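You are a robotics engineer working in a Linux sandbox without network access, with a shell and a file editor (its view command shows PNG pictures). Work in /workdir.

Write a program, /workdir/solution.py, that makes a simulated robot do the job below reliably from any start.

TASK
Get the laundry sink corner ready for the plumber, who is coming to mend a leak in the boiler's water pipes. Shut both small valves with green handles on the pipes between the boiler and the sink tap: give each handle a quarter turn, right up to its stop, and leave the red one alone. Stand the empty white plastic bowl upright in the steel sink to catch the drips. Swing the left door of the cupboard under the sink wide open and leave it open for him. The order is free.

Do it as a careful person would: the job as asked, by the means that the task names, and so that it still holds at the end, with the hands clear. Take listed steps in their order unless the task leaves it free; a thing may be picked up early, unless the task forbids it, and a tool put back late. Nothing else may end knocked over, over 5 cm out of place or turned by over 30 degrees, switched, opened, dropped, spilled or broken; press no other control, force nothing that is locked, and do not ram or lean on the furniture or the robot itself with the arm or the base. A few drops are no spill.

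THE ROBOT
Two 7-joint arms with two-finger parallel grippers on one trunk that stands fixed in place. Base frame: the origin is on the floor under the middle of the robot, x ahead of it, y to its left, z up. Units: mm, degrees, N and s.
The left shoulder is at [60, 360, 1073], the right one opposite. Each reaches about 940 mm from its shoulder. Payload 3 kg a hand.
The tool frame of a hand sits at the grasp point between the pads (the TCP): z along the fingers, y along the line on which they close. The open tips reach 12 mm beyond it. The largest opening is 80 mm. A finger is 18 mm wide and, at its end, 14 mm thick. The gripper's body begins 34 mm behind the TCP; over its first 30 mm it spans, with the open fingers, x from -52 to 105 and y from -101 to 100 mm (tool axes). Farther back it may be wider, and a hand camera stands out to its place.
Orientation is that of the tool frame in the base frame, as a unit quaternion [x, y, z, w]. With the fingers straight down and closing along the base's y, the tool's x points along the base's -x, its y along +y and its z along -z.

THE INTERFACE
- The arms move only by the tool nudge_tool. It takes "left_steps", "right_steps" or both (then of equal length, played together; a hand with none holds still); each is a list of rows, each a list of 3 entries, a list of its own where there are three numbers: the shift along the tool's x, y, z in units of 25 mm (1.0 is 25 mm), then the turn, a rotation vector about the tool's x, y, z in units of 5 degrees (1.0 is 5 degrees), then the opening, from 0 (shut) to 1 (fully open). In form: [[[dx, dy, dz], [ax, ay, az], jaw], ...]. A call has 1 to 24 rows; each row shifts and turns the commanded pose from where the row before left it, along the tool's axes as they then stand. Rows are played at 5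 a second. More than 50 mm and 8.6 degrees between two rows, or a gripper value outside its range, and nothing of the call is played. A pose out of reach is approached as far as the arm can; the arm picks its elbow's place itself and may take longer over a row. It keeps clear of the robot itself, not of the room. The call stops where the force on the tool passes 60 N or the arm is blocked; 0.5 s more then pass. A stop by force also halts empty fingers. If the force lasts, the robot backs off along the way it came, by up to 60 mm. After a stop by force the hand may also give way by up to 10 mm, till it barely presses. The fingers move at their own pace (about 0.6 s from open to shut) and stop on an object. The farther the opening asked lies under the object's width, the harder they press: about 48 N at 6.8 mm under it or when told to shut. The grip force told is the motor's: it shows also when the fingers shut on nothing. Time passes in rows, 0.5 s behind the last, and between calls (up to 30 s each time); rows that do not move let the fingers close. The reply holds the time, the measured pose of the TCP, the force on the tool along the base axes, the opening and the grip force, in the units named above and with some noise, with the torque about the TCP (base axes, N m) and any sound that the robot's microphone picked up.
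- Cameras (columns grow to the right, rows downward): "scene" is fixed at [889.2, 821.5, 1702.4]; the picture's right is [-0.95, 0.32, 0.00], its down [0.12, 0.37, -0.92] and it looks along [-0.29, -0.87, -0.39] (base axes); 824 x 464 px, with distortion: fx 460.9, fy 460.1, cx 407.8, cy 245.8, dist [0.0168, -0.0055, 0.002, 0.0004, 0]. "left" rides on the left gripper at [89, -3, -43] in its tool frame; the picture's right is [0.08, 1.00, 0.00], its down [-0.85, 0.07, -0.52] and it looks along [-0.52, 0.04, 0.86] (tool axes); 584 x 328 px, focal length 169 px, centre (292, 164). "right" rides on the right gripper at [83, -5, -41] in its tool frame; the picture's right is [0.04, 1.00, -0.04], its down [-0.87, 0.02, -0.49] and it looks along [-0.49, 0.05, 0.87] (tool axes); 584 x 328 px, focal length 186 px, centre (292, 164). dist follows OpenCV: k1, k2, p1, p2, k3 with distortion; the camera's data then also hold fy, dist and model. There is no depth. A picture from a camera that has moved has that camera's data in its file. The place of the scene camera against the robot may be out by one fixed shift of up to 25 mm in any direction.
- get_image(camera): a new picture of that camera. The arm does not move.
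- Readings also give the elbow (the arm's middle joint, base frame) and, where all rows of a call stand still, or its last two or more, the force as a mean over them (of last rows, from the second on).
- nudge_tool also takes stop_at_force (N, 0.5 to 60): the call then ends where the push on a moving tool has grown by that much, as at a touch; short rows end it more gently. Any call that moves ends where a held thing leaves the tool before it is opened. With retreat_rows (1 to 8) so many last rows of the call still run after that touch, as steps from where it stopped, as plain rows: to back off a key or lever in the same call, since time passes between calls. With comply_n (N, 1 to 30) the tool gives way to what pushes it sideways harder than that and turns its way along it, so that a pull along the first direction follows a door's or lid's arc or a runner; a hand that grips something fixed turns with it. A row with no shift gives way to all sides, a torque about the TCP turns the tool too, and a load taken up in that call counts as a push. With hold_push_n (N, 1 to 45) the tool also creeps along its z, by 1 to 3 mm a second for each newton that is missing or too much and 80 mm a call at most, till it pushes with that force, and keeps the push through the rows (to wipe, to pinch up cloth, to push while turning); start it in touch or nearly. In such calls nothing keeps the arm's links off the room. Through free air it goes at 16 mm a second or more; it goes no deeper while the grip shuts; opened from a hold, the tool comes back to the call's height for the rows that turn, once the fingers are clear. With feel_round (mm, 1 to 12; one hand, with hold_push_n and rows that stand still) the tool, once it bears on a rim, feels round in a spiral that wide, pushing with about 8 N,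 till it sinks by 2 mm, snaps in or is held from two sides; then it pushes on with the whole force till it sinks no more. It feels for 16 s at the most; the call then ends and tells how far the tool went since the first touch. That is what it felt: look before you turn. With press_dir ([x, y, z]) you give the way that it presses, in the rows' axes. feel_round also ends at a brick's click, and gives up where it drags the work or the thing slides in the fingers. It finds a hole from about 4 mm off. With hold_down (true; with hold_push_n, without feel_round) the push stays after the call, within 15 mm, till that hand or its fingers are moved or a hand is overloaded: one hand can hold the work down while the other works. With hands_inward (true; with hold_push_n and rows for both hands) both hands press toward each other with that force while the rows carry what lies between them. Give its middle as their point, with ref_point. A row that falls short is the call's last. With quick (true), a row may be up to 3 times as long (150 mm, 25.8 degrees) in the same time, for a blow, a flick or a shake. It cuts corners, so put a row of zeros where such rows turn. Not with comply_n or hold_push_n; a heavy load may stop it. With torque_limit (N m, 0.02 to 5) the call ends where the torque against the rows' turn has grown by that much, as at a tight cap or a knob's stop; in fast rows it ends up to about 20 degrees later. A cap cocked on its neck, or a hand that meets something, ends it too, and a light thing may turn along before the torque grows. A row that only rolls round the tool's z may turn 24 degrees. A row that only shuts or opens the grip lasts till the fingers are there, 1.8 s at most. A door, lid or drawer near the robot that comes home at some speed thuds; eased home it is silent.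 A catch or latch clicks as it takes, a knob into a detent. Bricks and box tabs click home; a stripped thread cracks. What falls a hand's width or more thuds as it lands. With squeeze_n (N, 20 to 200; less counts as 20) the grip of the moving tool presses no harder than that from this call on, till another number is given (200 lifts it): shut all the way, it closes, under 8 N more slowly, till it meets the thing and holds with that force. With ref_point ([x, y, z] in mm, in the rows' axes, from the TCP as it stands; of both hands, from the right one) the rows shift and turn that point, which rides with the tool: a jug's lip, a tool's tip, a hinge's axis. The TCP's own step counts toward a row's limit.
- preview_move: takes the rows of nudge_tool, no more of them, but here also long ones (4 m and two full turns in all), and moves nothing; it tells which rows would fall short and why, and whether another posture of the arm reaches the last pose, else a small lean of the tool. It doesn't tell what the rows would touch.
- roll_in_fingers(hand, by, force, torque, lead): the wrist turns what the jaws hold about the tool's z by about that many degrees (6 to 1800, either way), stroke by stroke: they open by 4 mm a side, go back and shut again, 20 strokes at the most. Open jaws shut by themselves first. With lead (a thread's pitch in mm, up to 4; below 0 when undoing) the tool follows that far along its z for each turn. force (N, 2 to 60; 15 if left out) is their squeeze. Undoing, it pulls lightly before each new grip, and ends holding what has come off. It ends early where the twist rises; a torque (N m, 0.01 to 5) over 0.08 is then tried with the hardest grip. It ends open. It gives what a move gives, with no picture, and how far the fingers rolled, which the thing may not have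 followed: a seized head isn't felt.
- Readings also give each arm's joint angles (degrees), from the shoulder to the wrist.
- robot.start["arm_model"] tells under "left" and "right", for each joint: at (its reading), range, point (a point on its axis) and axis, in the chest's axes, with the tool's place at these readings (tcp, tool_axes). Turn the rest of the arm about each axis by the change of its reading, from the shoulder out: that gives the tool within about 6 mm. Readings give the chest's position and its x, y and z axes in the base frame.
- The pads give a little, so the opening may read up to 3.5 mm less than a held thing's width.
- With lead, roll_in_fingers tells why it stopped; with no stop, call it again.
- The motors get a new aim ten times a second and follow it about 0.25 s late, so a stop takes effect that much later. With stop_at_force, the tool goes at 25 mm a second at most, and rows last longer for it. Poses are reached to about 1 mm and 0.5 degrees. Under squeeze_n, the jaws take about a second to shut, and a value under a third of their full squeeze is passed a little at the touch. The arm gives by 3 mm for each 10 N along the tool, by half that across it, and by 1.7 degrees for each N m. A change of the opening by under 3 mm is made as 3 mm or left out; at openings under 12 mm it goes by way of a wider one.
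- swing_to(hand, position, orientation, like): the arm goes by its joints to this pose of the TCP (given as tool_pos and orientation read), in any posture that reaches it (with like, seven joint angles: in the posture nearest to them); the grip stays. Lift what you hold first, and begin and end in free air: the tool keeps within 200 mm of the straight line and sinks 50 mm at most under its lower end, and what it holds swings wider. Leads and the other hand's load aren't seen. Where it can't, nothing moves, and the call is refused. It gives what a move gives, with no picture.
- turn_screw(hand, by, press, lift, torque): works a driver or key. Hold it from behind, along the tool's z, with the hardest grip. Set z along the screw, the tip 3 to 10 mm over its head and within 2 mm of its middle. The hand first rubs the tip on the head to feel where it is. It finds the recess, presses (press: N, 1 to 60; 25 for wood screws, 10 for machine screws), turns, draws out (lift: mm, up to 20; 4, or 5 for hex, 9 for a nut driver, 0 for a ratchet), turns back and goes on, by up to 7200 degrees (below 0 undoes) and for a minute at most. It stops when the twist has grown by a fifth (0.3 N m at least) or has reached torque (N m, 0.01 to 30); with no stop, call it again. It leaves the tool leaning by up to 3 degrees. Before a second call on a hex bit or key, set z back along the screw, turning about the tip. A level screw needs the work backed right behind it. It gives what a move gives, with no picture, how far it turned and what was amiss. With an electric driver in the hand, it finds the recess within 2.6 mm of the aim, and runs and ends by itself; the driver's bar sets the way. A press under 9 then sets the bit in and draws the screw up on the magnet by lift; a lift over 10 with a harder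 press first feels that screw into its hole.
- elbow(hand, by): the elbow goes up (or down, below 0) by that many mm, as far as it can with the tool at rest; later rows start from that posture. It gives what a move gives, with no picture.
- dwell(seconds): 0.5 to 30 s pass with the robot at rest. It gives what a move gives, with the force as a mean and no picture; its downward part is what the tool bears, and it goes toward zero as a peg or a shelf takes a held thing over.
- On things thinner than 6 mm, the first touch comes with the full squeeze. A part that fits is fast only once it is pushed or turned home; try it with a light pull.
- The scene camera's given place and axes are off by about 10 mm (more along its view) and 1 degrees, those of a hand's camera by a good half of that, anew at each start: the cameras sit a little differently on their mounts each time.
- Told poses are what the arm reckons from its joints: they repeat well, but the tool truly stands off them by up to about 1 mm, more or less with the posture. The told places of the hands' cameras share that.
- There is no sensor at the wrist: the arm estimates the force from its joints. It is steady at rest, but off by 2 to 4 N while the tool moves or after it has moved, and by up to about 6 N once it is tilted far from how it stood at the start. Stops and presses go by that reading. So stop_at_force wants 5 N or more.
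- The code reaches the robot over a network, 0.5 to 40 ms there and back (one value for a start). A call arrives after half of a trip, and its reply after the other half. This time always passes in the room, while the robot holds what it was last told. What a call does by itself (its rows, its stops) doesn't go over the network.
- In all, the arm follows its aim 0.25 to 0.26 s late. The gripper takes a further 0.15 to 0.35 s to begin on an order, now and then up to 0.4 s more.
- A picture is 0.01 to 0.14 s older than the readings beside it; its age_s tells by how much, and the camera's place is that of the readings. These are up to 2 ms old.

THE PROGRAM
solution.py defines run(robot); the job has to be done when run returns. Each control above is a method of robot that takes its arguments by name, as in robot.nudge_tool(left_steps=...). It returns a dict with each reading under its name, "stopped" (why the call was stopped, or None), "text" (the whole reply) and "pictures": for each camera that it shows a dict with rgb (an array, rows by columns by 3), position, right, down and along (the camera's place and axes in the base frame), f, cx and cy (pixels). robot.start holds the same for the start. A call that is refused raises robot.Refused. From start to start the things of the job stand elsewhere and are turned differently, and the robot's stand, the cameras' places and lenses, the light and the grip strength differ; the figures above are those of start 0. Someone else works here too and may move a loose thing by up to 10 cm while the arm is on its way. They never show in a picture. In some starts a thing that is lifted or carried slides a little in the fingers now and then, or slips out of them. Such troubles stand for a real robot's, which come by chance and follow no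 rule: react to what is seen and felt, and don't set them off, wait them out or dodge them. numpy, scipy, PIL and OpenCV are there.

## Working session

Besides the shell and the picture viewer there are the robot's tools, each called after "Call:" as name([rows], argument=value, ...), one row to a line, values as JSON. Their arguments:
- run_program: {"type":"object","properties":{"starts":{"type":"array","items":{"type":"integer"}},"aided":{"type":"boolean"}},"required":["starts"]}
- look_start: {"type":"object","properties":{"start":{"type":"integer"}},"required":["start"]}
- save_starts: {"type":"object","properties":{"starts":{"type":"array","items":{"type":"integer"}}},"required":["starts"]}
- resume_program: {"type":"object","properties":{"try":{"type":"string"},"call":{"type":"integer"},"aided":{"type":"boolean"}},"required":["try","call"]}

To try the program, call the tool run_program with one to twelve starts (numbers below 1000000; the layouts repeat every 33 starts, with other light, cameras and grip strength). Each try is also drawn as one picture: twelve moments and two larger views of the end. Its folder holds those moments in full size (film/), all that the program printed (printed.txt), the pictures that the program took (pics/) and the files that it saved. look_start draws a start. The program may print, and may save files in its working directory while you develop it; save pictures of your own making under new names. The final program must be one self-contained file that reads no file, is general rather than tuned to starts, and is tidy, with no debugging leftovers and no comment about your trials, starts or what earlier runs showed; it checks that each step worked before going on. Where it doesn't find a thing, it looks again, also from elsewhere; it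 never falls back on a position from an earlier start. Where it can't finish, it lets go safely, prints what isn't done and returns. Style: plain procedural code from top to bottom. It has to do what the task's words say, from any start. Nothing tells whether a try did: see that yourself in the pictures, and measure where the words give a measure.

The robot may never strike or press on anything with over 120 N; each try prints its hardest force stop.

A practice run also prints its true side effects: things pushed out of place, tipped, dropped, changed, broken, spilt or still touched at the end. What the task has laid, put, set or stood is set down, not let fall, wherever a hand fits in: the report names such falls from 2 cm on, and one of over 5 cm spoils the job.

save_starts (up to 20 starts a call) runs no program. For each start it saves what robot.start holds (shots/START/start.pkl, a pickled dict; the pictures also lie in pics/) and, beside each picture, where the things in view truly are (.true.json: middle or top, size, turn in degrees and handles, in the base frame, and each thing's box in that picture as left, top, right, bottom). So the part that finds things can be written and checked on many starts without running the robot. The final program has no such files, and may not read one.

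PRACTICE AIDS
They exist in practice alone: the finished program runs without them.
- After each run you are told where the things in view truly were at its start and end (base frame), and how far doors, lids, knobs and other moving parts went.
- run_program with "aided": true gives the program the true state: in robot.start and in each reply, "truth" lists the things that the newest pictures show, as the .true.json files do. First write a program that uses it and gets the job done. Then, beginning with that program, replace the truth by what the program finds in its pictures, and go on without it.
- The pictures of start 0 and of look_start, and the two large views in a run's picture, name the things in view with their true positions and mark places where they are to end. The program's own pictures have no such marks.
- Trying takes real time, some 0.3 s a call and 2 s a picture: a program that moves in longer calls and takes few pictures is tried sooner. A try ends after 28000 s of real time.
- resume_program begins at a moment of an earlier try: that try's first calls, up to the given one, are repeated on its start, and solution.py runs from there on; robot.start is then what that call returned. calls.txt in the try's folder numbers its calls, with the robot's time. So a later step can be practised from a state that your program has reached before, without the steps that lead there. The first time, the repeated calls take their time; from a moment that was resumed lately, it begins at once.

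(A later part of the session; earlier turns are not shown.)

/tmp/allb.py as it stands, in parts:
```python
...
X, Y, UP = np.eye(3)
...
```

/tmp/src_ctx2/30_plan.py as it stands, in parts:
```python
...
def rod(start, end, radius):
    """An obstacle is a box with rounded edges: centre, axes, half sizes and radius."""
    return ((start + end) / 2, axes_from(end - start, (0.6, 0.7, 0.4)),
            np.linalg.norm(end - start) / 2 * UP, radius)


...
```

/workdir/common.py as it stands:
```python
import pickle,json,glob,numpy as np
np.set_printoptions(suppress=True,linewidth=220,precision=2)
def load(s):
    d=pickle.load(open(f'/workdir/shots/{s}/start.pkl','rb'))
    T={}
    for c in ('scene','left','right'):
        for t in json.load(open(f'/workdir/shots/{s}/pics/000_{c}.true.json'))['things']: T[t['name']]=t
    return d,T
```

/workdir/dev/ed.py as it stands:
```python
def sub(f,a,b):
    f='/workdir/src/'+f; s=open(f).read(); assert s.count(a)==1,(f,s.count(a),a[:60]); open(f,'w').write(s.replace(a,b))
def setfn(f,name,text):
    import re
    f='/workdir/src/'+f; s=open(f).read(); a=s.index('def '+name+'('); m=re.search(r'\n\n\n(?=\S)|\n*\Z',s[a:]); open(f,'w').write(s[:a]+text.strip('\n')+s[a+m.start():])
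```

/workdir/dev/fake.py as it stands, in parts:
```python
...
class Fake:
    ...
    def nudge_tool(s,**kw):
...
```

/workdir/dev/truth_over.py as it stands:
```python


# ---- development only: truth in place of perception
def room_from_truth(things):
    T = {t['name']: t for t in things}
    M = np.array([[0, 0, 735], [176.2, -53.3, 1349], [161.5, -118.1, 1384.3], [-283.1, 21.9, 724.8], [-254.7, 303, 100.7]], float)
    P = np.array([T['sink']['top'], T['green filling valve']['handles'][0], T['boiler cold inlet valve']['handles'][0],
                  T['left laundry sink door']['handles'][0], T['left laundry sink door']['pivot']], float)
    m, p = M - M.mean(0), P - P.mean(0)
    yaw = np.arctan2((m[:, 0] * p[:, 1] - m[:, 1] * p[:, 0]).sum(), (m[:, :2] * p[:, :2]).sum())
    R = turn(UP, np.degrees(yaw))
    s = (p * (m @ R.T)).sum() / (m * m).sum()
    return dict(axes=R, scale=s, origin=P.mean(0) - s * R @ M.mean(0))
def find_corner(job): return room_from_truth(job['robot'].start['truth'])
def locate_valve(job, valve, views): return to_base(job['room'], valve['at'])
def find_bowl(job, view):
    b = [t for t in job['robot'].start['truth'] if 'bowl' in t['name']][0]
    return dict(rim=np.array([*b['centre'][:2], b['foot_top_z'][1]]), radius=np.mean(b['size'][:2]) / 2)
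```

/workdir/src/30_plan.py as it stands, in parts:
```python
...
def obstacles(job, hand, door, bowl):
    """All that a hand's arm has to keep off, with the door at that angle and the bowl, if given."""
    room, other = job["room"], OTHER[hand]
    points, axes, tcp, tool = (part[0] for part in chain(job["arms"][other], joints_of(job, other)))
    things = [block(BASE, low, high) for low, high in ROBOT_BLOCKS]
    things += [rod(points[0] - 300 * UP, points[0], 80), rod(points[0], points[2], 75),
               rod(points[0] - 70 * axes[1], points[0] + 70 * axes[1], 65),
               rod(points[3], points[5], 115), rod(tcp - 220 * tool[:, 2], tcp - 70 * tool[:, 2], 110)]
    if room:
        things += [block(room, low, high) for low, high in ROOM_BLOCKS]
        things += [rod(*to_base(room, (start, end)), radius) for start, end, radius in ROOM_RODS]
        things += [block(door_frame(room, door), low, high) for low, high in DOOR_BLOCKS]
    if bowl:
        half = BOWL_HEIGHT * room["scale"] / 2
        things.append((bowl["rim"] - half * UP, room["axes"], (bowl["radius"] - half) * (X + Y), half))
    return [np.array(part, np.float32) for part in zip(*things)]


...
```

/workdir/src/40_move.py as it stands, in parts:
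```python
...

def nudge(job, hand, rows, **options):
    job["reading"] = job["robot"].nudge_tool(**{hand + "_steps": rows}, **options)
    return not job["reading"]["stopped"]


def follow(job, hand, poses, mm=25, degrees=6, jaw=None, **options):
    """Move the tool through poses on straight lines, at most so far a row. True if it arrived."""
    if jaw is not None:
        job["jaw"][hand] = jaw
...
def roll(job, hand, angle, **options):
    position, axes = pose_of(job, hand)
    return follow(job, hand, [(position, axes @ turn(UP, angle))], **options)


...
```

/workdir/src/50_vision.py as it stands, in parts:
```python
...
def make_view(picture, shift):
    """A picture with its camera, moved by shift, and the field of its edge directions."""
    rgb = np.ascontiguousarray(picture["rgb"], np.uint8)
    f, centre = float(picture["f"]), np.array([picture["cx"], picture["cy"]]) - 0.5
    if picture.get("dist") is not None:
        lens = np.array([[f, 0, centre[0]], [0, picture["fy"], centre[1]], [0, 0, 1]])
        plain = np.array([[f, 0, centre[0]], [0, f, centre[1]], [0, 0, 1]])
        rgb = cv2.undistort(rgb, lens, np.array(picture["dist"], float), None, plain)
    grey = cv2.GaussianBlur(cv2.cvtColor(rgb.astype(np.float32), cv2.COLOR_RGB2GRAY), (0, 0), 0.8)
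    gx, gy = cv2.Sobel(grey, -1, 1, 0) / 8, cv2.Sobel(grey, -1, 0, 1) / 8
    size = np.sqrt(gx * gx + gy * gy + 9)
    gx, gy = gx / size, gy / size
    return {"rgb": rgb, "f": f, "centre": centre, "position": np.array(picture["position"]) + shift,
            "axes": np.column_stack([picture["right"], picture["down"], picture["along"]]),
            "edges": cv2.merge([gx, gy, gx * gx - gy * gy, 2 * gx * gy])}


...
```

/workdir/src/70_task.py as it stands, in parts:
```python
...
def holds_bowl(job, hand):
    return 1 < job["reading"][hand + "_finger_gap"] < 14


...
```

```bash
cd /workdir && cat src/70_task.py; cat dev/trace.py; cat mk.sh tr.sh dev/rs.py dev/ed.py
```

```text
# ---------------------------------------------------------------- the corner and the valves

def look(job, hand):
    picture = job["robot"].get_image(camera=hand)["pictures"][hand]
    return make_view(picture, pose_of(job, hand)[1] @ job["shift"][hand])


def look_from_above(job, point):
    """A view of a point from close above it, or from where a hand rests if none gets there."""
    strokes = [(tilt / 100, [backed_off((point, turn(UP, bearing) @ turn(Y, 180 - tilt) @ turn(UP, spin)), 220)])
               for bearing, tilt, spin in grid(range(0, 360, 45), (10, 30), range(0, 360, 90))]
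    hand, _ = begin_with_best_hand(job, strokes)
    view = look(job, hand or "right")
    park(job)
    return view


def find_corner(job):
    """The corner's frame, or None. Unless the sink is plain to see, the hands turn till two views agree."""
    origins = []
    for hand, swivel in itertools.product(HANDS, (0, -15, -30, 80)):
        if swivel:
            roll(job, hand, -swivel, degrees=16)
        room, support = sink_in_view(look(job, hand))
        if support > 0.35 or any(np.linalg.norm(room["origin"] - origin) < 25 for origin in origins):
            return room
        origins.append(room["origin"])
    return None


def anchor(job, landmark, measured):
    """Shift the corner's frame so that a point of the furniture lies where it was measured."""
    job["room"]["origin"] = job["room"]["origin"] + measured - to_base(job["room"], landmark)


def valve_strokes(job, hand, valve):
    """Ways to pinch a valve's wing and roll it; the tool may lean a little off the valve's axis."""
    centre, axis = to_base(job["room"], valve["at"]), job["room"]["axes"] @ valve["axis"]
    towards, strokes = np.cross(axis, centre - job["arms"][hand]["shoulder"]), []
    for lean, dip, side in grid((0, 7, 14), (0, -8), (1, -1)):
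        axes = turn(np.cross(UP, axis), dip) @ turn(towards, lean) @ axes_from(axis, side * UP)
        poses = [backed_off((centre, axes @ turn(UP, angle)), distance)
                 for angle, distance in ((0, 100), (0, 6), (50, 6), (105, 6), (105, 86))]
        strokes.append((lean / 40 - dip / 30, poses))
    return strokes


def turn_valve(job, hand, valve):
    """From in front of a valve: measure it, pinch it and turn it up to its stop. True if it went all the way."""
    room, axes, sightings = job["room"], pose_of(job, hand)[1], []
    centre = expected = to_base(room, valve["at"])
    for distance, care in ((22, {}), (6, {"stop_at_force": 8})):
        sighting = sight_valve(look(job, hand), room, valve, centre)
        sightings += [sighting] if sighting else []
        if not sightings:
            return False
        centre, turned = meeting_point(sightings, expected), min(sightings[0][2], 80)
        pose = backed_off((centre, axes @ turn(UP, turned)), distance)
        follow(job, hand, [pose], mm=30, jaw=0.35, **care)
        if not is_at(job, hand, pose):
            return False
    roll(job, hand, 1, degrees=0.3, jaw=0, squeeze_n=20)
    if not roll(job, hand, 85 - turned, degrees=22, squeeze_n=200) or job["reading"][hand + "_finger_gap"] < 7:
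        return False
    anchor(job, valve["at"], centre)
    for _ in range(3):
        roll(job, hand, 30, degrees=2.6, torque_limit=0.4)
        if np.degrees(rotation_vectors(axes.T @ pose_of(job, hand)[1])[2]) > 90 + PAD_TWIST:
            return True
    return False


def shut_valve(job, valve, hurry):
    """True once the valve has met its stop and its wing is seen to lie across the pipe."""
    hand = "right"
    job["jaw"][hand] = 0.35
    for attempt in range(4):
        hurry = hurry and not attempt
        ways = plan_strokes(job, hand, valve_strokes(job, hand, valve), 500 if hurry else 4000)
        if begin_stroke(job, hand, ways, hurry) is not None:
            front, at_stop = pose_of(job, hand)[0], turn_valve(job, hand, valve)
            let_go(job, hand, 0.35, min(80, np.linalg.norm(pose_of(job, hand)[0] - front)))
            sighting = sight_valve(look(job, hand), job["room"], valve, to_base(job["room"], valve["at"]))
            if sighting and sighting[2] == 90 and at_stop:
                return True
            if sighting:
                continue
        if not hurry:
            park(job)
            job["room"] = find_corner(job) or job["room"]
    return False


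# ---------------------------------------------------------------- the bowl

def find_bowl(job):
    """Look at one stretch of the worktop after another, and into the sink; gives the bowl or None."""
    for place in ((-170, 560, WORKTOP), (-40, 60, SINK_FLOOR), (-170, 760, WORKTOP), (-200, 380, WORKTOP)):
        rim = to_base(job["room"], place + BOWL_HEIGHT * UP)
        bowl = bowl_in_view(look_from_above(job, rim), job["room"], rim, 200)
        if bowl:
            return bowl
    return None


def rim_grasp(bowl, bearing, side, lean):
    """The pose that pinches the bowl's wall; lean tips the tool outwards, for more reach."""
    outward = turn(UP, bearing) @ X
    along_rim = np.cross(UP, outward)
    down_wall = turn(along_rim, BOWL_FLARE) @ -UP
    return (bowl["rim"] + (bowl["radius"] - 4) * outward + 17 * down_wall,
            axes_from(turn(along_rim, lean) @ down_wall, side * along_rim))


def carry_stroke(job, goal, bearing, twist, side, lean):
    """A way to take the bowl by its rim and carry it low, in front of the bottles, till its foot is at goal."""
    room, bowl = job["room"], job["bowl"]
    x, y, top = to_room(room, bowl["rim"])
    lane = [(-180, y), (-180, max(goal[1], 280))] if top > SINK_TOP else [(x, y), (x, y)]
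    rims = [(*place, top + 22) for place in ((x, y), *lane, goal[:2])] + [goal + BOWL_HEIGHT * UP]
    grasp = rim_grasp(bowl, bearing + twist, side, lean)
    poses = [backed_off(grasp, 90), grasp]
    poses += [rim_grasp({**bowl, "rim": rim}, bearing + share * twist, side, share * lean)
              for rim, share in zip(to_base(room, rims), (1, 1, 0.4, 0, 0))]
    return lean / 40 + abs(twist) / 300, poses + [(poses[-1][0] + 130 * UP, poses[-1][1])]


def pick_bowl(job, hand, goal, style):
    """From above its rim: measure the bowl anew and pinch it. Gives the poses that follow, or None."""
    for distance in (50, 0):
        before = job["bowl"]["rim"]
        job["bowl"] = bowl_in_view(look(job, hand), job["room"], before, 120)
        if not job["bowl"] or np.linalg.norm(job["bowl"]["rim"] - before) > 25:
            return None
        _, poses = carry_stroke(job, goal, *style)
        if not follow(job, hand, [backed_off(poses[1], distance)], jaw=0.6, stop_at_force=10):
            return None
    set_jaw(job, hand, 0, squeeze_n=200)
    return poses[2:] if holds_bowl(job, hand) else None


def holds_bowl(job, hand):
    return 1 < job["reading"][hand + "_finger_gap"] < 14


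def carry_bowl(job, goal):
    """Carry the bowl to goal. True if it was set down and is seen there; None if no hand can do it."""
    styles = grid(range(0, 360, 15), (-50, -25, 0, 25, 50), (1, -1), (0, 20))
    hand, number = begin_with_best_hand(job, [carry_stroke(job, goal, *style) for style in styles], 6000)
    if not hand:
        return None
    hover, poses = pose_of(job, hand), pick_bowl(job, hand, goal, styles[number])
    if not poses:
        let_go(job, hand, 0.6, np.linalg.norm(pose_of(job, hand)[0] - hover[0]))
        return False
    lifted, *across, (down, axes), _ = poses
    carried = (follow(job, hand, [lifted], mm=10) and holds_bowl(job, hand)
               and follow(job, hand, across, mm=20, degrees=4) and holds_bowl(job, hand))
    touched = carried and not follow(job, hand, [(down - 25 * UP, axes)], mm=10, stop_at_force=6)
    position, axes = pose_of(job, hand)
    set_down = touched and holds_bowl(job, hand) and abs(position[2] - down[2]) < 30
    set_jaw(job, hand, 0.5)
    follow(job, hand, [(position + 130 * UP, axes)])
    job["bowl"] = bowl_in_view(look(job, hand), job["room"], to_base(job["room"], goal + BOWL_HEIGHT * UP), 70)
    return bool(set_down and job["bowl"])


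def stand_bowl_in_sink(job):
    """Where no one hand reaches both the bowl and the sink, the bowl is first set down nearer."""
    for _ in range(7):
        park(job)
        job["bowl"] = job["bowl"] or find_bowl(job)
        if not job["bowl"]:
            return False
        in_sink = carry_bowl(job, (0, 0, SINK_FLOOR))
        if in_sink:
            return True
        if in_sink is None and to_room(job["room"], job["bowl"]["rim"])[2] > SINK_TOP:
            carry_bowl(job, (-175, 470, WORKTOP))
    return False


# ---------------------------------------------------------------- the door

def on_door(room, angle, position, axes):
    frame = door_frame(room, angle)
    return to_base(frame, position), frame["axes"] @ axes


def short_of(job, hand, pose):
    """By how many degrees round the hinge a hand has stayed short of a pose."""
    x, y, _ = (to_room(job["room"], (pose_of(job, hand)[0], pose[0])) - HINGE).T
    return np.diff(np.degrees(np.arctan2(-x, -y)))[0]


def pull_strokes(room, angles):
    """Ways to pinch the handle and pull; once the catch has let go, the hand may turn on the bar."""
    strokes, shares = [], np.clip((np.array(angles) - 5) / (angles[-1] - 5), 0, 1)
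    for yaw, tilt in ((0, 0), (-15, 0), (-15, -12), (-18, -25), (-18, -33)):
        for pitch, rise, swivel, side in grid((20, 30, 40, 50), (0, 12), (0, 15), (1, -1)):
            poses = [on_door(room, angle, DOOR_HANDLE + 6 * UP, turn(X, tilt) @ turn(UP, yaw + share * swivel)
                             @ turn(Y, min(55, pitch + share * rise)) @ axes_from(X, side * UP))
                     for angle, share in zip(angles, shares)]
            poses[0], poses[-1] = backed_off(poses[0], 50), backed_off(poses[-1], 30)
            strokes.append((-tilt / 40 + (rise + swivel - yaw) / 150, poses))
    return strokes


def pull_door(job):
    """Pull the door off its catch by the handle, till fingers fit in behind its top edge."""
    room, first, views = job["room"], job["door"], []
    angles = [first, first, *np.linspace(first + 5, DOOR_AJAR, 3), DOOR_AJAR]
    hand, number = begin_with_best_hand(job, pull_strokes(room, angles), 8000, angles)
    if not hand:
        return
    for distance in (25, 0):
        if first < 2:
            views.append(look(job, hand))
            handle = handle_in_views(views, room)
            if handle is None:
                break
            anchor(job, DOOR_HANDLE, handle)
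        _, poses = pull_strokes(room, angles)[number]
        if not follow(job, hand, [backed_off(poses[1], distance)], jaw=0.45, stop_at_force=12):
            break
    else:
        if 6 < set_jaw(job, hand, 0, squeeze_n=20) < 24:
            follow(job, hand, poses[2:-1], mm=6, degrees=2, squeeze_n=200)
            if job["reading"][hand + "_finger_gap"] > 5:
                job["door"] = angles[-1] - short_of(job, hand, poses[-2])
    let_go(job, hand, 0.45, 30)
    park(job)


def push_strokes(room, angles):
    """Ways to dip the shut fingers beside the door's top edge and push it round through these angles."""
    strokes, side = [], np.sign(angles[-1] - angles[0])
    for radius, lean, spin, lag in grid((230, 265, 300), (0, 10, 20), range(0, 360, 30), (0, 0.5, 1)):
        poses = []
        for angle in angles:
            share = (angle - angles[0]) / (angles[-1] - angles[0])
            axes = turn(Y, 180 - lean * (1 - share * lag)) @ turn(UP, spin - lag * (angle - angles[0]))
            aside = DOOR_THICKNESS / 2 + np.abs(axes[0]) @ (9, 14, 0) + (radius - 150) / 9 * (share == 0)
            poses.append(on_door(room, angle, HINGE + (DOOR_THICKNESS / 2 + side * aside, -radius, DOOR_TOP - 7), axes))
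        poses[0], poses[-1] = backed_off(poses[0], 60), backed_off(poses[-1], 60)
        strokes.append(((300 - radius) / 200 + lean * (side < 0), poses))
    return strokes


def push_door(job, last, most=np.inf):
    """Push the door round to that angle, or till it meets something. False if no hand can do that."""
    angles = [job["door"], *np.linspace(job["door"], last, 8), last]
    strokes = push_strokes(job["room"], angles)
    hand, number = begin_with_best_hand(job, strokes, 8000, angles, most)
    if not hand:
        return False
    _, (above, beside, *arc, _) = strokes[number]
    set_jaw(job, hand, 0)
    if follow(job, hand, [backed_off(beside, 35)]) and follow(job, hand, [beside], mm=3, stop_at_force=10):
        follow(job, hand, arc, mm=15, degrees=3, stop_at_force=15)
        job["door"] = last - short_of(job, hand, arc[-1])
        above = backed_off(pose_of(job, hand), 60)
    else:
        job["door"] -= 2 * np.sign(last - job["door"])  # the fingers landed on the door's edge
    follow(job, hand, [above])
    park(job)
    return True


def see_door(job):
    """The door's angle from where the hands rest, or from above if it ought to be seen; None if nearly shut."""
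    room = job["room"]
    seen = door_in_views([look(job, hand) for hand in HANDS], room)
    if not seen and job["door"] > 60:
        seen = door_in_views([look_from_above(job, to_base(door_frame(room, 55), DOOR_HANDLE + 100 * UP))], room)
    return seen


def open_door(job):
    """True once the door is seen wide open. Where it meets the robot's own stand, it is left just clear of that."""
    park(job)
    for _ in range(10):
        seen = see_door(job)
        if seen and seen > 85:
            return True
        if (seen and seen > 45 and abs(seen - job["door"]) > 6) or job["door"] > 95:
            job["door"] = seen or DOOR_AJAR
        if job["door"] < DOOR_AJAR - 8:
            pull_door(job)
        elif not push_door(job, DOOR_WIDE, most=1.2):
            push_door(job, min(job["door"] + 17, DOOR_WIDE))
        free_edge = to_base(door_frame(job["room"], job["door"]), HINGE - DOOR_WIDTH * Y)
        if 60 < job["door"] < 90 and free_edge[0] < STAND_FRONT + 10:
            push_door(job, np.degrees(np.arcsin(np.sin(np.radians(job["door"])) - 1.3 / DOOR_WIDTH)))
            return (see_door(job) or 0) > 60
    return False


# ---------------------------------------------------------------- the job

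def run(robot):
    cv2.setNumThreads(1)
    job = {"robot": robot, "reading": robot.start, "random": np.random.default_rng(0),
           "arms": {hand: make_arm(robot.start, hand) for hand in HANDS}, "jaw": dict.fromkeys(HANDS, 1.0),
           "room": None, "bowl": None, "door": 0.0}
    job["shift"] = {hand: camera_shift(job, hand)[0] for hand in HANDS}
    job["room"] = find_corner(job)
    if not job["room"]:
        print("Not done: the valves, the bowl and the door, as the sink was not found.")
        return
    for number, (name, valve) in enumerate(VALVES.items()):
        if not shut_valve(job, valve, hurry=number == 0):
            print(f"Not done: the green {name} is not shut.")
    if not stand_bowl_in_sink(job):
        print("Not done: the bowl does not stand in the sink.")
    if not open_door(job):
        print("Not done: the left cupboard door is not wide open.")


# ---- development only: trace of all calls into a file
import json as _json, time as _time
_LOG = []; _REC = []; _T = {}; _S = [0]
def _log(*a): _LOG.append(' '.join(str(x) for x in a))
def _state(r):
    for t in r.get('truth', []): _T[t['name']] = t
    return [t['now'] if 'now' in t else (np.int32(t['centre']).tolist(), t['tilt']) for t in r.get('truth', []) if t['name'][:10] in ('green fill', 'boiler col', 'left laund', 'white plas')] or ''
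class _Traced:
    def __init__(self, robot): self._r = robot; self.start = robot.start; self.Refused = robot.Refused; self.n = 0; _state(robot.start)
    def __getattr__(self, name):
        def call(**kw):
            hand = kw.get('hand') or kw.get('camera') or ('left' if 'left_steps' in kw else 'right')
            self.n += 1
            try: r = getattr(self._r, name)(**kw)
            except self.Refused as e:
                self.n -= 1; _log(self.n, name, hand, '!REFUSED', str(e)[:200], np.round(kw.get('like', 0))); raise
            _REC.append((self.n, name, kw, {k: v for k, v in r.items() if k != 'pictures'})); st = _state(r)
            if name == 'get_image':
                _log(self.n, 'image', hand, st); return r
            q = np.array(r[hand + '_joint angles']); ax = Rotation.from_quat(r[hand + '_orientation']).as_matrix()
            extra = ''
            if name == 'swing_to':
                dq = np.abs(q - kw['like']).max(); extra = 'dq %.0f' % dq + (' !!POSTURE' if dq > 15 else '')
            if name == 'nudge_tool':
                extra = '%d rows %s' % (len(kw[hand + '_steps']), {k: v for k, v in kw.items() if 'steps' not in k})
                first = r['text'].split('\n')[0]
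                if 'short' in r['text'] or 'reach' in r['text']: extra += ' !!SHORT ' + first[:260]
            for k in r:
                if 'sound' in k or 'heard' in k: extra += ' SOUND %s' % (r[k],)
            stop = r['stopped'] or ''
            stop = stop and ('STOP ' + stop[11:17] + ' ' + stop.split('): ')[-1][:30] if 'torque grew' in stop or kw.get('stop_at_force') == 6 and 'changed by' in stop else '!!STOP ' + stop[:130])
            _log(self.n, name[:5], hand, 't', r['time'], 'q', np.round(q).astype(int), 'F', np.int32(r[hand + '_force']), 'Tz %.2f' % (np.array(r[hand + '_wrist_torque']) @ ax[:, 2]),
                 'gap', r[hand + '_finger_gap'], extra, st, stop)
            return r
        return call
def _wrap(name, show):
    f = globals()[name]
    def g(*a, **k):
        t = _time.process_time(); out = f(*a, **k); dt = _time.process_time() - t
        try: txt = show(a, out)
        except Exception as e: txt = 'sup %.2f' % _S[0]
        if txt: _log('  >', name, txt, 'cpu %.2f' % dt)
        return out
    globals()[name] = g
_J = {}
def _err(p, q): return np.round((np.array(p) - q) @ _J['job']['room']['axes'], 1)
_wrap('plan_strokes', lambda a, o: '%s strokes %d ways %d best %s' % (a[1], len(a[2]), len(o), o and ('%.2f' % o[0][0], int(o[0][1]), 'cost %.2f' % a[2][o[0][1]][0], 'move %.0f' % np.abs(o[0][2] - joints_of(a[0], a[1])).max(), o[0][2].round().astype(int).tolist())))
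_wrap('plan_route', lambda a, o: len(o) if o else '!!NONE')
_wrap('fit_outline', lambda a, o: _S.__setitem__(0, o[1]))
_wrap('camera_shift', lambda a, o: _J.__setitem__('job', a[0]))
_wrap('sink_in_view', lambda a, o: 'sup %.2f err %s' % (o[1], np.round((to_base(o[0], (0, 0, 735)) - _T['sink']['top']) @ o[0]['axes'])))
_wrap('sight_valve', lambda a, o: 'turned %d' % o[2] if o else '!!NOT SEEN')
_wrap('meeting_point', lambda a, o: 'err %s' % min((_err(o, _T[n]['handles'][0]) for n in _T if 'valve' in n), key=np.linalg.norm))
_wrap('bowl_in_view', lambda a, o: 'sup %.2f ' % _S[0] + ('err %s r %.1f' % (_err(o['rim'], [*_T['white plastic bowl']['centre'][:2], _T['white plastic bowl']['foot_top_z'][1]]), o['radius'] / a[1]['scale']) if o else '!!NO BOWL %.2f' % _S[0]))
_wrap('handle_in_views', lambda a, o: 'sup %.2f ' % _S[0] + ('err %s prior %s' % (_err(o, _T['left laundry sink door']['handles'][0]), _err(to_base(a[1], DOOR_HANDLE), _T['left laundry sink door']['handles'][0])) if o is not None else '!!NO HANDLE'))
_M = []; _wrap('maximum_filter1d', lambda a, o: _M.append(o))
_wrap('door_in_views', lambda a, o: 'seen %s felt %.1f sup %.2f' % (o and round(o, 1), _J['job']['door'], _M and np.mean(_M[-2:], 0).max() or 0))
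_wrap('look', lambda a, o: _J.setdefault('rooms', []).append(a[0]['room'] and {k: np.array(v).tolist() for k, v in a[0]['room'].items()}))
_run = run
def run(robot):
    try: _run(_Traced(robot))
    finally:
        open('trace.txt', 'w').write('\n'.join(_LOG) + '\n')
        if type(robot).__name__ != 'Fake':
            _json.dump(({k: v for k, v in robot.start.items() if k != 'pictures'}, _REC), open('rec.txt', 'w'), default=str)
            _json.dump({h: v.tolist() for h, v in _J['job']['shift'].items()}, open('shift.txt', 'w')); _json.dump(_J['rooms'], open('rooms.txt', 'w'))
        for l in [l for l in _LOG if '!!' in l][:4]: print(l[:8], l[l.index('!!'):][:160])
#!/bin/sh
# usage: mk.sh [extra dev files...]
cd /workdir && cat src/*.py "$@" > solution.py && python3 -m py_compile solution.py && wc -l solution.py
#!/bin/sh
# compact trace
grep -v "plan_route [0-9]" $1/trace.txt | awk '/ swing | image /&&!/!!|STOP/{next} /strokes (3|64) /{next} {print}' | sed -E 's/ +/ /g; s/\[ /[/g; s/stop_at_force/saf/; s/, /,/g; s/ rows \{\}/r/; s/nudge //; s/plan_strokes //; s/ cpu 0\.[0-2].//; '"s/'//g" | sed -E "s/\(\[[^)]*\),//" | cut -c1-${2:-190}
import sys,re,glob
for d in sorted(glob.glob('/workdir/runs/%s_start*'%sys.argv[1]),key=lambda d:int(d.split('start')[-1])):
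    L=open(d+'/trace.txt').read().split('\n'); o=[]
    for l in L:
        l=re.sub(r'\[ +','[',re.sub(' +',' ',l)); l=re.sub(r' cpu \S+','',l)
        rnd=lambda s:re.sub(r'-?\d+\.\d*',lambda m:str(round(float(m[0]))),s).replace(' ',',')
        e=re.search(r'err (\[[^]]*\])',l); e=rnd(e[1]) if e else ''; s=re.search(r'sup 0?(\S+)',l); s=s[1] if s else ''
        if 'sink_in' in l: o.append('S'+s)
        elif 'meeting' in l: last=e
        elif 'torque_limit' in l: o.append('V'+last+'t'+l.split()[4]+('r'+re.search(r'STOP row (\d+)',l)[1] if 'STOP row' in l else '!nostop'))
        elif 'bowl_in' in l: o.append('B'+s+e+('!' if '!!' in l else ''))
        elif 'handle_in' in l: o.append('H'+s+e)
        elif 'door_in' in l: o.append('D'+l.split('seen ')[1].replace(' felt ','/').replace(' sup 0','').replace('None','-'))
        elif 'REFUSED' in l: o.append('ref')
        elif '!!' in l: o.append('!!'+l.split()[0]+l.split('!!')[1][:5])
    print(d.split('start')[-1],' '.join(o))
def sub(f,a,b):
    f='/workdir/src/'+f; s=open(f).read(); assert s.count(a)==1,(f,s.count(a),a[:60]); open(f,'w').write(s.replace(a,b))
def setfn(f,name,text):
    import re
    f='/workdir/src/'+f; s=open(f).read(); a=s.index('def '+name+'('); m=re.search(r'\n\n\n(?=\S)|\n*\Z',s[a:]); open(f,'w').write(s[:a]+text.strip('\n')+s[a+m.start():])
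```

```bash
cd /workdir && ls runs | tail -8; for s in 2 9 20; do echo "== $s"; ./tr.sh runs/017_start$s 200 | grep -E "torque_limit|sight_valve|squeeze_n: 200" | head -40 | sed -E 's/q \[[^]]*\] //' | cut -c1-150; done
```

```text
016_start29
016_start31
017_start18
017_start2
017_start20
017_start3
017_start6
017_start9
== 2
 > sight_valve turned 0
 > sight_valve turned 0
8 right t 9.0 F [5 -5 3] Tz -0.40 gap 13.9 4 rows {squeeze_n: 200} [5.3,90.0,0.0] 
9 right t 11.6 F [0 -2 0] Tz 0.13 gap 13.7 12 rows {torque_limit: 0.4} [0.0,90.0,0.0] STOP row 9 the torque grew by the amount 
 > sight_valve turned 90
 > sight_valve turned 0
 > sight_valve turned 0
23 right t 26.8 F [7 0 7] Tz 0.08 gap 13.9 4 rows {squeeze_n: 200} [0.0,5.8,0.0] 
24 right t 27.8 F [0 0 0] Tz -0.03 gap 13.9 12 rows {torque_limit: 0.4} [0.0,3.7,0.0] STOP row 3 the torque grew by the amount 
25 right t 29.1 F [0 -2 0] Tz 0.11 gap 13.9 12 rows {torque_limit: 0.4} [0.0,0.1,0.0] STOP row 3 the torque grew by the amount 
26 right t 30.1 F [-1 -1 0] Tz 0.17 gap 13.9 12 rows {torque_limit: 0.4} [0.0,0.5,0.0] STOP row 3 the torque grew by the amount 
 > sight_valve turned 90
 > sight_valve turned 90
 > sight_valve turned 90
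39 right t 45.7 F [0 -2 4] Tz -0.68 gap 13.9 1 rows {squeeze_n: 200} [0.0,-0.0,0.0] 
40 right t 48.4 F [-1 -2 1] Tz -0.33 gap 13.7 12 rows {torque_limit: 0.4} [0.0,-0.0,0.0] STOP row 9 the torque grew by the amount 
 > sight_valve turned 90
67 left t 84.3 F [0 1 0] Tz -0.06 gap 3.8 1 rows {squeeze_n: 200} [0.0,-0.0,0.0] 
85 right t 113.9 F [0 1 0] Tz 0.06 gap 3.1 1 rows {squeeze_n: 200} [0.0,-0.0,0.0] 
111 right t 160.0 F [0 -4 -1] Tz -0.23 gap 10.7 19 rows {squeeze_n: 200} [0.0,-0.0,20.8] 
== 9
 > sight_valve turned 0
 > sight_valve turned 0
8 right t 9.4 F [-12 -4 2] Tz -0.04 gap 14.5 4 rows {squeeze_n: 200} [4.5,90.0,0.0] 
9 right t 10.8 F [0 0 2] Tz 0.16 gap 14.1 12 rows {torque_limit: 0.4} [0.1,90.0,0.0] STOP row 4 the torque grew by the amount 
10 right t 11.7 F [1 1 2] Tz 0.29 gap 13.9 12 rows {torque_limit: 0.4} [0.2,90.0,0.0] STOP row 2 the torque grew by the amount 
11 right t 12.6 F [0 0 2] Tz 0.05 gap 13.9 12 rows {torque_limit: 0.4} [0.1,90.0,0.0] STOP row 2 the torque grew by the amount 
 > sight_valve turned 90
 > sight_valve turned 90
 > sight_valve turned 90
25 right t 29.1 F [0 -2 2] Tz -0.17 gap 13.8 1 rows {squeeze_n: 200} [-0.0,90.0,0.0] 
26 right t 31.1 F [3 -1 1] Tz 0.13 gap 13.4 12 rows {torque_limit: 0.4} [-0.0,90.0,0.0] STOP row 8 the torque grew by the amount 
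 > sight_valve turned 90
 > sight_valve turned 0
 > sight_valve turned 0
40 right t 47.1 F [7 5 5] Tz 0.06 gap 13.4 4 rows {squeeze_n: 200} [-0.0,6.2,0.0] 
41 right t 49.5 F [0 1 1] Tz 0.05 gap 13.3 12 rows {torque_limit: 0.4} [-0.0,0.2,0.0] STOP row 8 the torque grew by the amount 
 > sight_valve turned 90
66 left t 83.8 F [0 -2 0] Tz -0.00 gap 2.9 1 rows {squeeze_n: 200} [-0.0,0.1,0.0] 
91 left t 134.4 F [0 -7 0] Tz 0.49 gap 10.4 19 rows {squeeze_n: 200} [-0.0,0.1,21.0] 
== 20
 > sight_valve turned 0
 > sight_valve turned 0
8 right t 10.6 F [-5 -1 2] Tz -0.98 gap 12.0 4 rows {squeeze_n: 200} [6.0,90.0,0.0] 
9 right t 13.1 F [-3 0 2] Tz -0.50 gap 12.0 12 rows {torque_limit: 0.4} [0.0,90.0,0.0] STOP row 8 the torque grew by the amount 
 > sight_valve turned 90
 > sight_valve turned 0
 > sight_valve turned 0
22 right t 27.0 F [-2 1 6] Tz -0.71 gap 12.0 4 rows {squeeze_n: 200} [0.0,5.2,0.0] 
23 right t 28.3 F [-2 -2 0] Tz -0.06 gap 12.0 12 rows {torque_limit: 0.4} [0.0,1.5,0.0] STOP row 5 the torque grew by the amount 
24 right t 29.4 F [-1 -2 0] Tz -0.10 gap 12.0 12 rows {torque_limit: 0.4} [0.0,0.7,0.0] STOP row 3 the torque grew by the amount 
25 right t 30.4 F [-2 0 1] Tz -0.44 gap 12.0 12 rows {torque_limit: 0.4} [0.0,0.9,0.0] STOP row 3 the torque grew by the amount 
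 > sight_valve turned 90
 > sight_valve turned 90
 > sight_valve turned 90
37 right t 45.2 F [-4 0 -1] Tz -0.71 gap 12.0 1 rows {squeeze_n: 200} [0.0,-0.0,0.0] 
38 right t 46.1 F [-3 0 2] Tz -0.14 gap 12.0 12 rows {torque_limit: 0.4} [0.0,2.4,0.0] STOP row 2 the torque grew by the amount 
39 right t 47.2 F [-3 0 1] Tz 0.03 gap 12.0 12 rows {torque_limit: 0.4} [0.0,0.4,0.0] STOP row 3 the torque grew by the amount 
40 right t 48.2 F [-3 0 2] Tz -0.05 gap 12.0 12 rows {torque_limit: 0.4} [0.0,0.6,0.0] STOP row 3 the torque grew by the amount 
 > sight_valve turned 90
 > sight_valve turned 90
 > sight_valve turned 90
52 right t 62.0 F [-1 0 1] Tz -0.90 gap 12.0 1 rows {squeeze_n: 200} [0.0,-0.0,0.0] 
53 right t 64.2 F [-3 0 1] Tz -0.48 gap 12.0 12 rows {torque_limit: 0.4} [0.0,-0.0,0.0] STOP row 9 the torque grew by the amount 
 > sight_valve turned 90
82 right t 102.3 F [0 -1 -1] Tz -0.11 gap 3.6 1 rows {squeeze_n: 200} [0.0,-0.0,0.0] 
109 right t 151.4 F [3 4 8] Tz 0.43 gap 9.6 18 rows {squeeze_n: 200} [0.0,-0.0,20.7] 
```

```bash
cd /workdir && python3 - <<'E'
import pickle,glob,collections
c=collections.Counter()
for f in glob.glob('shots/*/start.pkl'):
    s=pickle.load(open(f,'rb'))
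    for k,p in s['pictures'].items():
        c[(k,p.get('model'),p.get('dist') is not None,p['rgb'].shape)]+=1
for k in c: print(k,c[k])
E
```

```text
('scene', 'radial', True, (464, 824, 3)) 60
('right', None, False, (328, 584, 3)) 60
('left', None, False, (328, 584, 3)) 60
```

View /workdir/start0/pics/000_scene.png

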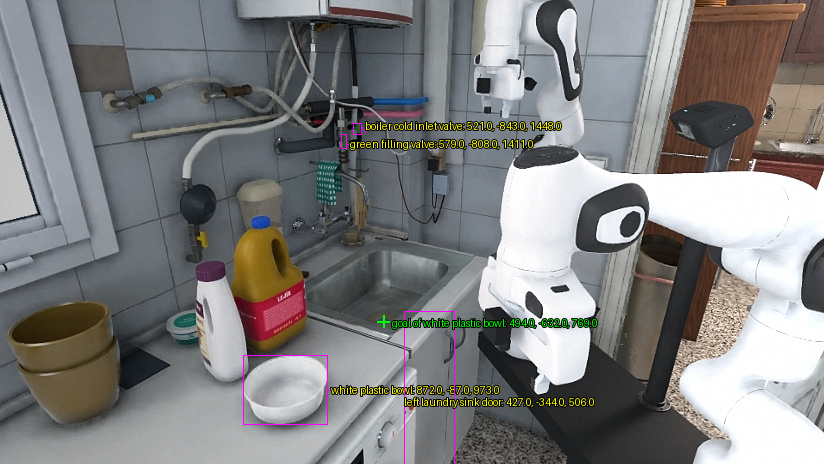

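```bash
cd /workdir && python3 - <<'E'
exec(open('dev/ed.py').read())
sub('50_vision.py','''    f, centre = float(picture["f"]), np.array([picture["cx"], picture["cy"]]) - 0.5
    if picture.get("dist") is not None:
        lens = np.array([[f, 0, centre[0]], [0, picture["fy"], centre[1]], [0, 0, 1]])
        plain = np.array([[f, 0, centre[0]], [0, f, centre[1]], [0, 0, 1]])
        rgb = cv2.undistort(rgb, lens, np.array(picture["dist"], float), None, plain)
''','')
sub('50_vision.py','''    return {"rgb": rgb, "f": f, "centre": centre, "position": np.array(picture["position"]) + shift,
''','''    return {"rgb": rgb, "f": float(picture["f"]), "centre": np.array([picture["cx"], picture["cy"]]) - 0.5,
            "position": np.array(picture["position"]) + shift,
''')
sub('70_task.py','''    for _ in range(3):
        roll(job, hand, 30, degrees=2.6, torque_limit=0.4)
''','''    for torque in (0.4, 0.6, 0.8):
        roll(job, hand, 30, degrees=2.6, torque_limit=torque)
''')
sub('30_plan.py','rod(points[0] - 300 * UP, points[0], 80)','rod(points[0] - 300 * UP, points[0], 105)')
setfn('40_move.py','nudge','''
def nudge(job, hand, rows, **options):
    try:
        job["reading"] = job["robot"].nudge_tool(**{hand + "_steps": rows}, **options)
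    except job["robot"].Refused:
        return False
    return not job["reading"]["stopped"]
''')
sub('70_task.py','''    lifted, *across, (down, axes), _ = poses
    carried = (follow(job, hand, [lifted], mm=10) and holds_bowl(job, hand)
               and follow(job, hand, across, mm=20, degrees=4) and holds_bowl(job, hand))
    touched = carried and not follow(job, hand, [(down - 25 * UP, axes)], mm=10, stop_at_force=6)
''','''    grasp, lifted, *across, (down, axes), _ = poses
    carried = (follow(job, hand, [lifted], mm=10) and holds_bowl(job, hand)
               and follow(job, hand, across, mm=20, degrees=4))
    if not carried and holds_bowl(job, hand):
        follow(job, hand, [lifted], mm=20, degrees=4)
        down, axes = grasp
    touched = holds_bowl(job, hand) and not follow(job, hand, [(down - 25 * UP, axes)], mm=10, stop_at_force=6)
''')
sub('70_task.py','return poses[2:] if holds','return poses[1:] if holds')
sub('70_task.py','return bool(set_down and job["bowl"])','return bool(carried and set_down and job["bowl"])')
E
ls src; ./mk.sh dev/trace.py; cat dev/fake.py | head -80; cat dev/fsum.py
```

```text
10_head.py
20_geom.py
30_plan.py
40_move.py
50_vision.py
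60_find.py
70_task.py
1043 solution.py
import os; os.environ['OPENBLAS_NUM_THREADS']='1'
import sys,glob,time; sys.path[:0]=['/workdir']
from common import load
over='''
def look(job,hand): return None
def sink_in_view(view): return room_from_truth(F.start['truth']),1
def sight_valve(view,room,valve,centre): return (centre-100*X,X,90*(valve['length'] in F.shut))
def bowl_in_view(view,room,rim,leeway):
    b=[t for t in F.start['truth'] if 'bowl' in t['name']][0]
    return dict(rim=np.array([*b['centre'][:2], b['foot_top_z'][1]]) if leeway==200 else rim, radius=np.mean(b['size'][:2]) / 2)
def handle_in_views(views,room): return to_base(room,DOOR_HANDLE)
def door_in_views(views,room): return _J['job']['door'] if _J['job']['door']>28 else None
_tv=turn_valve
def turn_valve(job,hand,valve):
    r=_tv(job,hand,valve); F.shut.append(valve['length']); return r
'''
src=''.join(open(f).read() for f in sorted(glob.glob('/workdir/src/*.py')))+open('/workdir/dev/truth_over.py').read().split('def find_corner')[0]+over+open('/workdir/dev/trace.py').read()+open('/workdir/dev/diag.py').read()
open('/tmp/all.py','w').write(src); exec(compile(src,'/tmp/all.py','exec'))
class Fake:
    fake=True
    class Refused(Exception): pass
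    def __init__(s,n):
        s.start,T=load(n); s.start['truth']=list(T.values()); s.r=dict(s.start); s.r.pop('truth'); s.r['text']=''; s.shut=[]
        s.arm={h:make_arm(s.start,h) for h in HANDS}; s.cpu=time.process_time()
    def set(s,h,q,dt,stopped=None):
        _,_,p,R=chain(s.arm[h],q); s.r=dict(s.r); c=time.process_time()
        s.r.update({'stopped':stopped,h+'_joint angles':list(q),h+'_tool_pos':list(p[0]),h+'_orientation':Rotation.from_matrix(R[0]).as_quat(),'time':round(s.r['time']+dt+2*(c-s.cpu),1)}); s.cpu=c
        return s.r
    def swing_to(s,hand,position,orientation,like): return s.set(hand,np.array(like),0.9+np.abs(np.array(like)-s.r[hand+'_joint angles']).max()/55)
    def get_image(s,camera): return s.r
    def nudge_tool(s,**kw):
        h='left' if 'left_steps' in kw else 'right'; q=np.array([s.r[h+'_joint angles']]); p,R=pose_of({'reading':s.r},h); t=0.5; c=time.process_time()
        rows=kw[h+'_steps']; stop=None
        if kw.get('torque_limit'): rows=rows[:8]; stop='stopped in row 8 (x): the torque grew'
        if kw.get('stop_at_force')==6: rows=rows[:-2]; stop='stopped in row 8 (x): changed by'
        for d,w,j in rows:
            p=p+R@d*25; R=R@Rotation.from_rotvec(np.radians(w)*5).as_matrix(); q0=q; q=solve(s.arm[h],q,p[None],R[None],4)[0]; t+=max(0.2,np.abs(q-q0)[0,:6].max()/38)
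        s.r[h+'_finger_gap']=max(80*j,12); s.cpu+=time.process_time()-c
        return s.set(h,q[0],t,stop)
os.chdir('/tmp')
for n in (map(int,sys.argv[1].split(',')) if sys.argv[1]!='all' else range(33)):
    _LOG.clear(); print('== start',n); F=Fake(n); run(F)
    for l in _LOG:
        if len(sys.argv)>2 and (sys.argv[2]=='v' or sys.argv[2] in l): print(l[:170])
    open(f'/tmp/fake{n}.txt','w').write('\n'.join(_LOG))
import re,sys
for n in (map(int,sys.argv[1].split(',')) if len(sys.argv)>1 else range(33)):
    out=[]
    for l in open(f'/tmp/fake{n}.txt'):
        m=re.search(r"plan_strokes (\w+) strokes (\d+) ways (\d+) best (?:\('(\S+)', (\d+), 'cost (\S+)', 'move (\d+)')?",l)
        if m and m[2] not in('3','64'): out.append(f"{m[1][0]}{m[2]}:{m[4]}/{m[6][:3]}" if m[4] else f"{m[1][0]}{m[2]}:-")
        if 'NONE' in l: out.append('X')
    t=[l for l in open(f'/tmp/fake{n}.txt') if 'torque_limit' in l]
    print(n,' '.join(out),'t1',t and t[0].split()[4])
```

```bash
cd /workdir && nproc; (python3 dev/fake.py 0,1,2,3,4,5,6,7 & python3 dev/fake.py 8,9,10,11,12,13,14,15 & python3 dev/fake.py 16,17,18,19,20,21,22,23 & python3 dev/fake.py 24,25,26,27,28,29,30,31,32 & wait) | grep -v "== start" | cut -c1-150 | head -20; python3 dev/fsum.py | sed -E 's/[rl]12:[^ ]+ //g; s/[rl]480:[^ ]+ //g' | cut -c1-170
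```

```text
2
0 r160:0.71/0.1 l160:1.13/0.4 r324:1.71/0.3 l324:0.33/0.0 t1 10.0
1 r160:0.89/0.4 l160:0.98/0.1 r324:1.68/0.3 l324:0.37/0.0 t1 10.0
2 r160:0.34/0.1 l160:0.56/0.1 r324:0.99/0.3 l324:0.36/0.0 t1 9.9
3 r160:0.77/0.4 l160:1.28/0.7 r324:2.44/0.3 l324:0.31/0.0 t1 9.9
4 r160:1.01/0.4 l160:1.29/0.1 r324:1.56/0.3 l324:0.43/0.0 t1 9.9
5 r160:0.33/0.0 l160:0.30/0.0 r324:0.30/0.0 l324:- t1 10.1
6 r160:1.05/0.7 l160:1.43/0.9 r324:- l324:0.37/0.0 t1 9.9
7 r160:0.58/0.1 l160:0.83/0.1 r324:1.49/0.3 l324:0.32/0.0 t1 9.9
8 r160:0.84/0.4 l160:0.80/0.1 r324:1.66/0.3 l324:0.30/0.0 t1 10.0
9 r160:0.35/0.0 l160:0.30/0.0 r324:0.29/0.0 l324:1.35/0.3 t1 10.2
10 r160:0.95/0.4 l160:2.88/0.7 r324:1.24/0.3 l324:0.58/0.1 t1 10.5
11 r160:1.02/0.4 l160:- r324:1.38/0.3 l324:- r324:0.55/0.0 l324:- r324:1.22/0.3 l324:1.04/0.3 t1 10.5
12 r160:0.34/0.0 l160:0.30/0.0 r324:0.25/0.0 l324:1.55/0.3 t1 10.1
13 r160:0.34/0.0 l160:0.30/0.0 r324:0.26/0.0 l324:1.39/0.3 t1 10.7
14 r160:0.69/0.1 l160:0.88/0.1 r324:1.40/0.3 l324:0.31/0.0 t1 9.9
15 r160:0.95/0.4 l160:- r324:1.44/0.3 l324:- r324:0.43/0.0 l324:- r324:1.28/0.3 l324:- r324:0.89/0.0 l324:- r324:1.27/0.3 l324:0.56/0.1 t1 10.5
16 r160:0.37/0.1 l160:0.82/0.1 r324:1.08/0.3 l324:0.28/0.0 t1 10.0
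17 r160:0.89/0.4 l160:1.05/0.1 r324:1.69/0.3 l324:0.30/0.0 t1 9.9
18 r160:1.34/0.8 l160:1.71/0.7 r324:1.14/0.3 l324:0.35/0.0 t1 9.9
19 r160:0.70/0.1 l160:0.97/0.1 r324:1.32/0.3 l324:0.30/0.0 t1 9.9
20 r160:0.73/0.1 l160:- r324:2.47/0.3 l324:- r324:0.49/0.0 l324:- r324:2.40/0.3 l324:- r324:1.19/0.3 l324:- r324:1.95/0.3 l324:0.68/0.3 t1 10.9
21 r160:0.82/0.1 l160:0.93/0.2 r324:1.63/0.3 l324:0.29/0.0 t1 10.1
22 r160:0.65/0.1 l160:0.97/0.4 r324:1.36/0.3 l324:0.37/0.0 t1 9.9
23 r160:0.36/0.0 l160:0.50/0.1 r324:0.84/0.1 l324:0.29/0.0 t1 9.9
24 r160:1.18/0.7 l160:1.48/0.9 r324:- l324:0.46/0.1 t1 10.0
25 r160:0.39/0.0 l160:0.60/0.0 r324:0.34/0.0 l324:1.83/0.3 t1 10.0
26 r160:1.46/0.9 l160:- r324:1.95/0.1 l324:- r324:1.05/0.0 l324:- r324:2.02/0.3 l324:0.69/0.3 t1 11.9
27 r160:0.39/0.1 l160:0.52/0.1 r324:0.79/0.1 l324:0.28/0.0 t1 9.7
28 r160:0.80/0.4 l160:1.20/0.4 r324:1.75/0.3 l324:0.31/0.0 t1 9.9
29 r160:0.34/0.0 l160:0.29/0.0 r324:0.30/0.0 l324:- t1 9.9
30 r160:0.58/0.1 l160:0.77/0.1 r324:1.29/0.3 l324:0.44/0.0 t1 10.0
31 r160:1.91/1.0 l160:2.25/0.9 r324:1.40/0.3 l324:0.39/0.0 t1 9.8
32 r160:0.67/0.1 l160:0.80/0.1 r324:1.54/0.3 l324:0.30/0.0 t1 9.8
```

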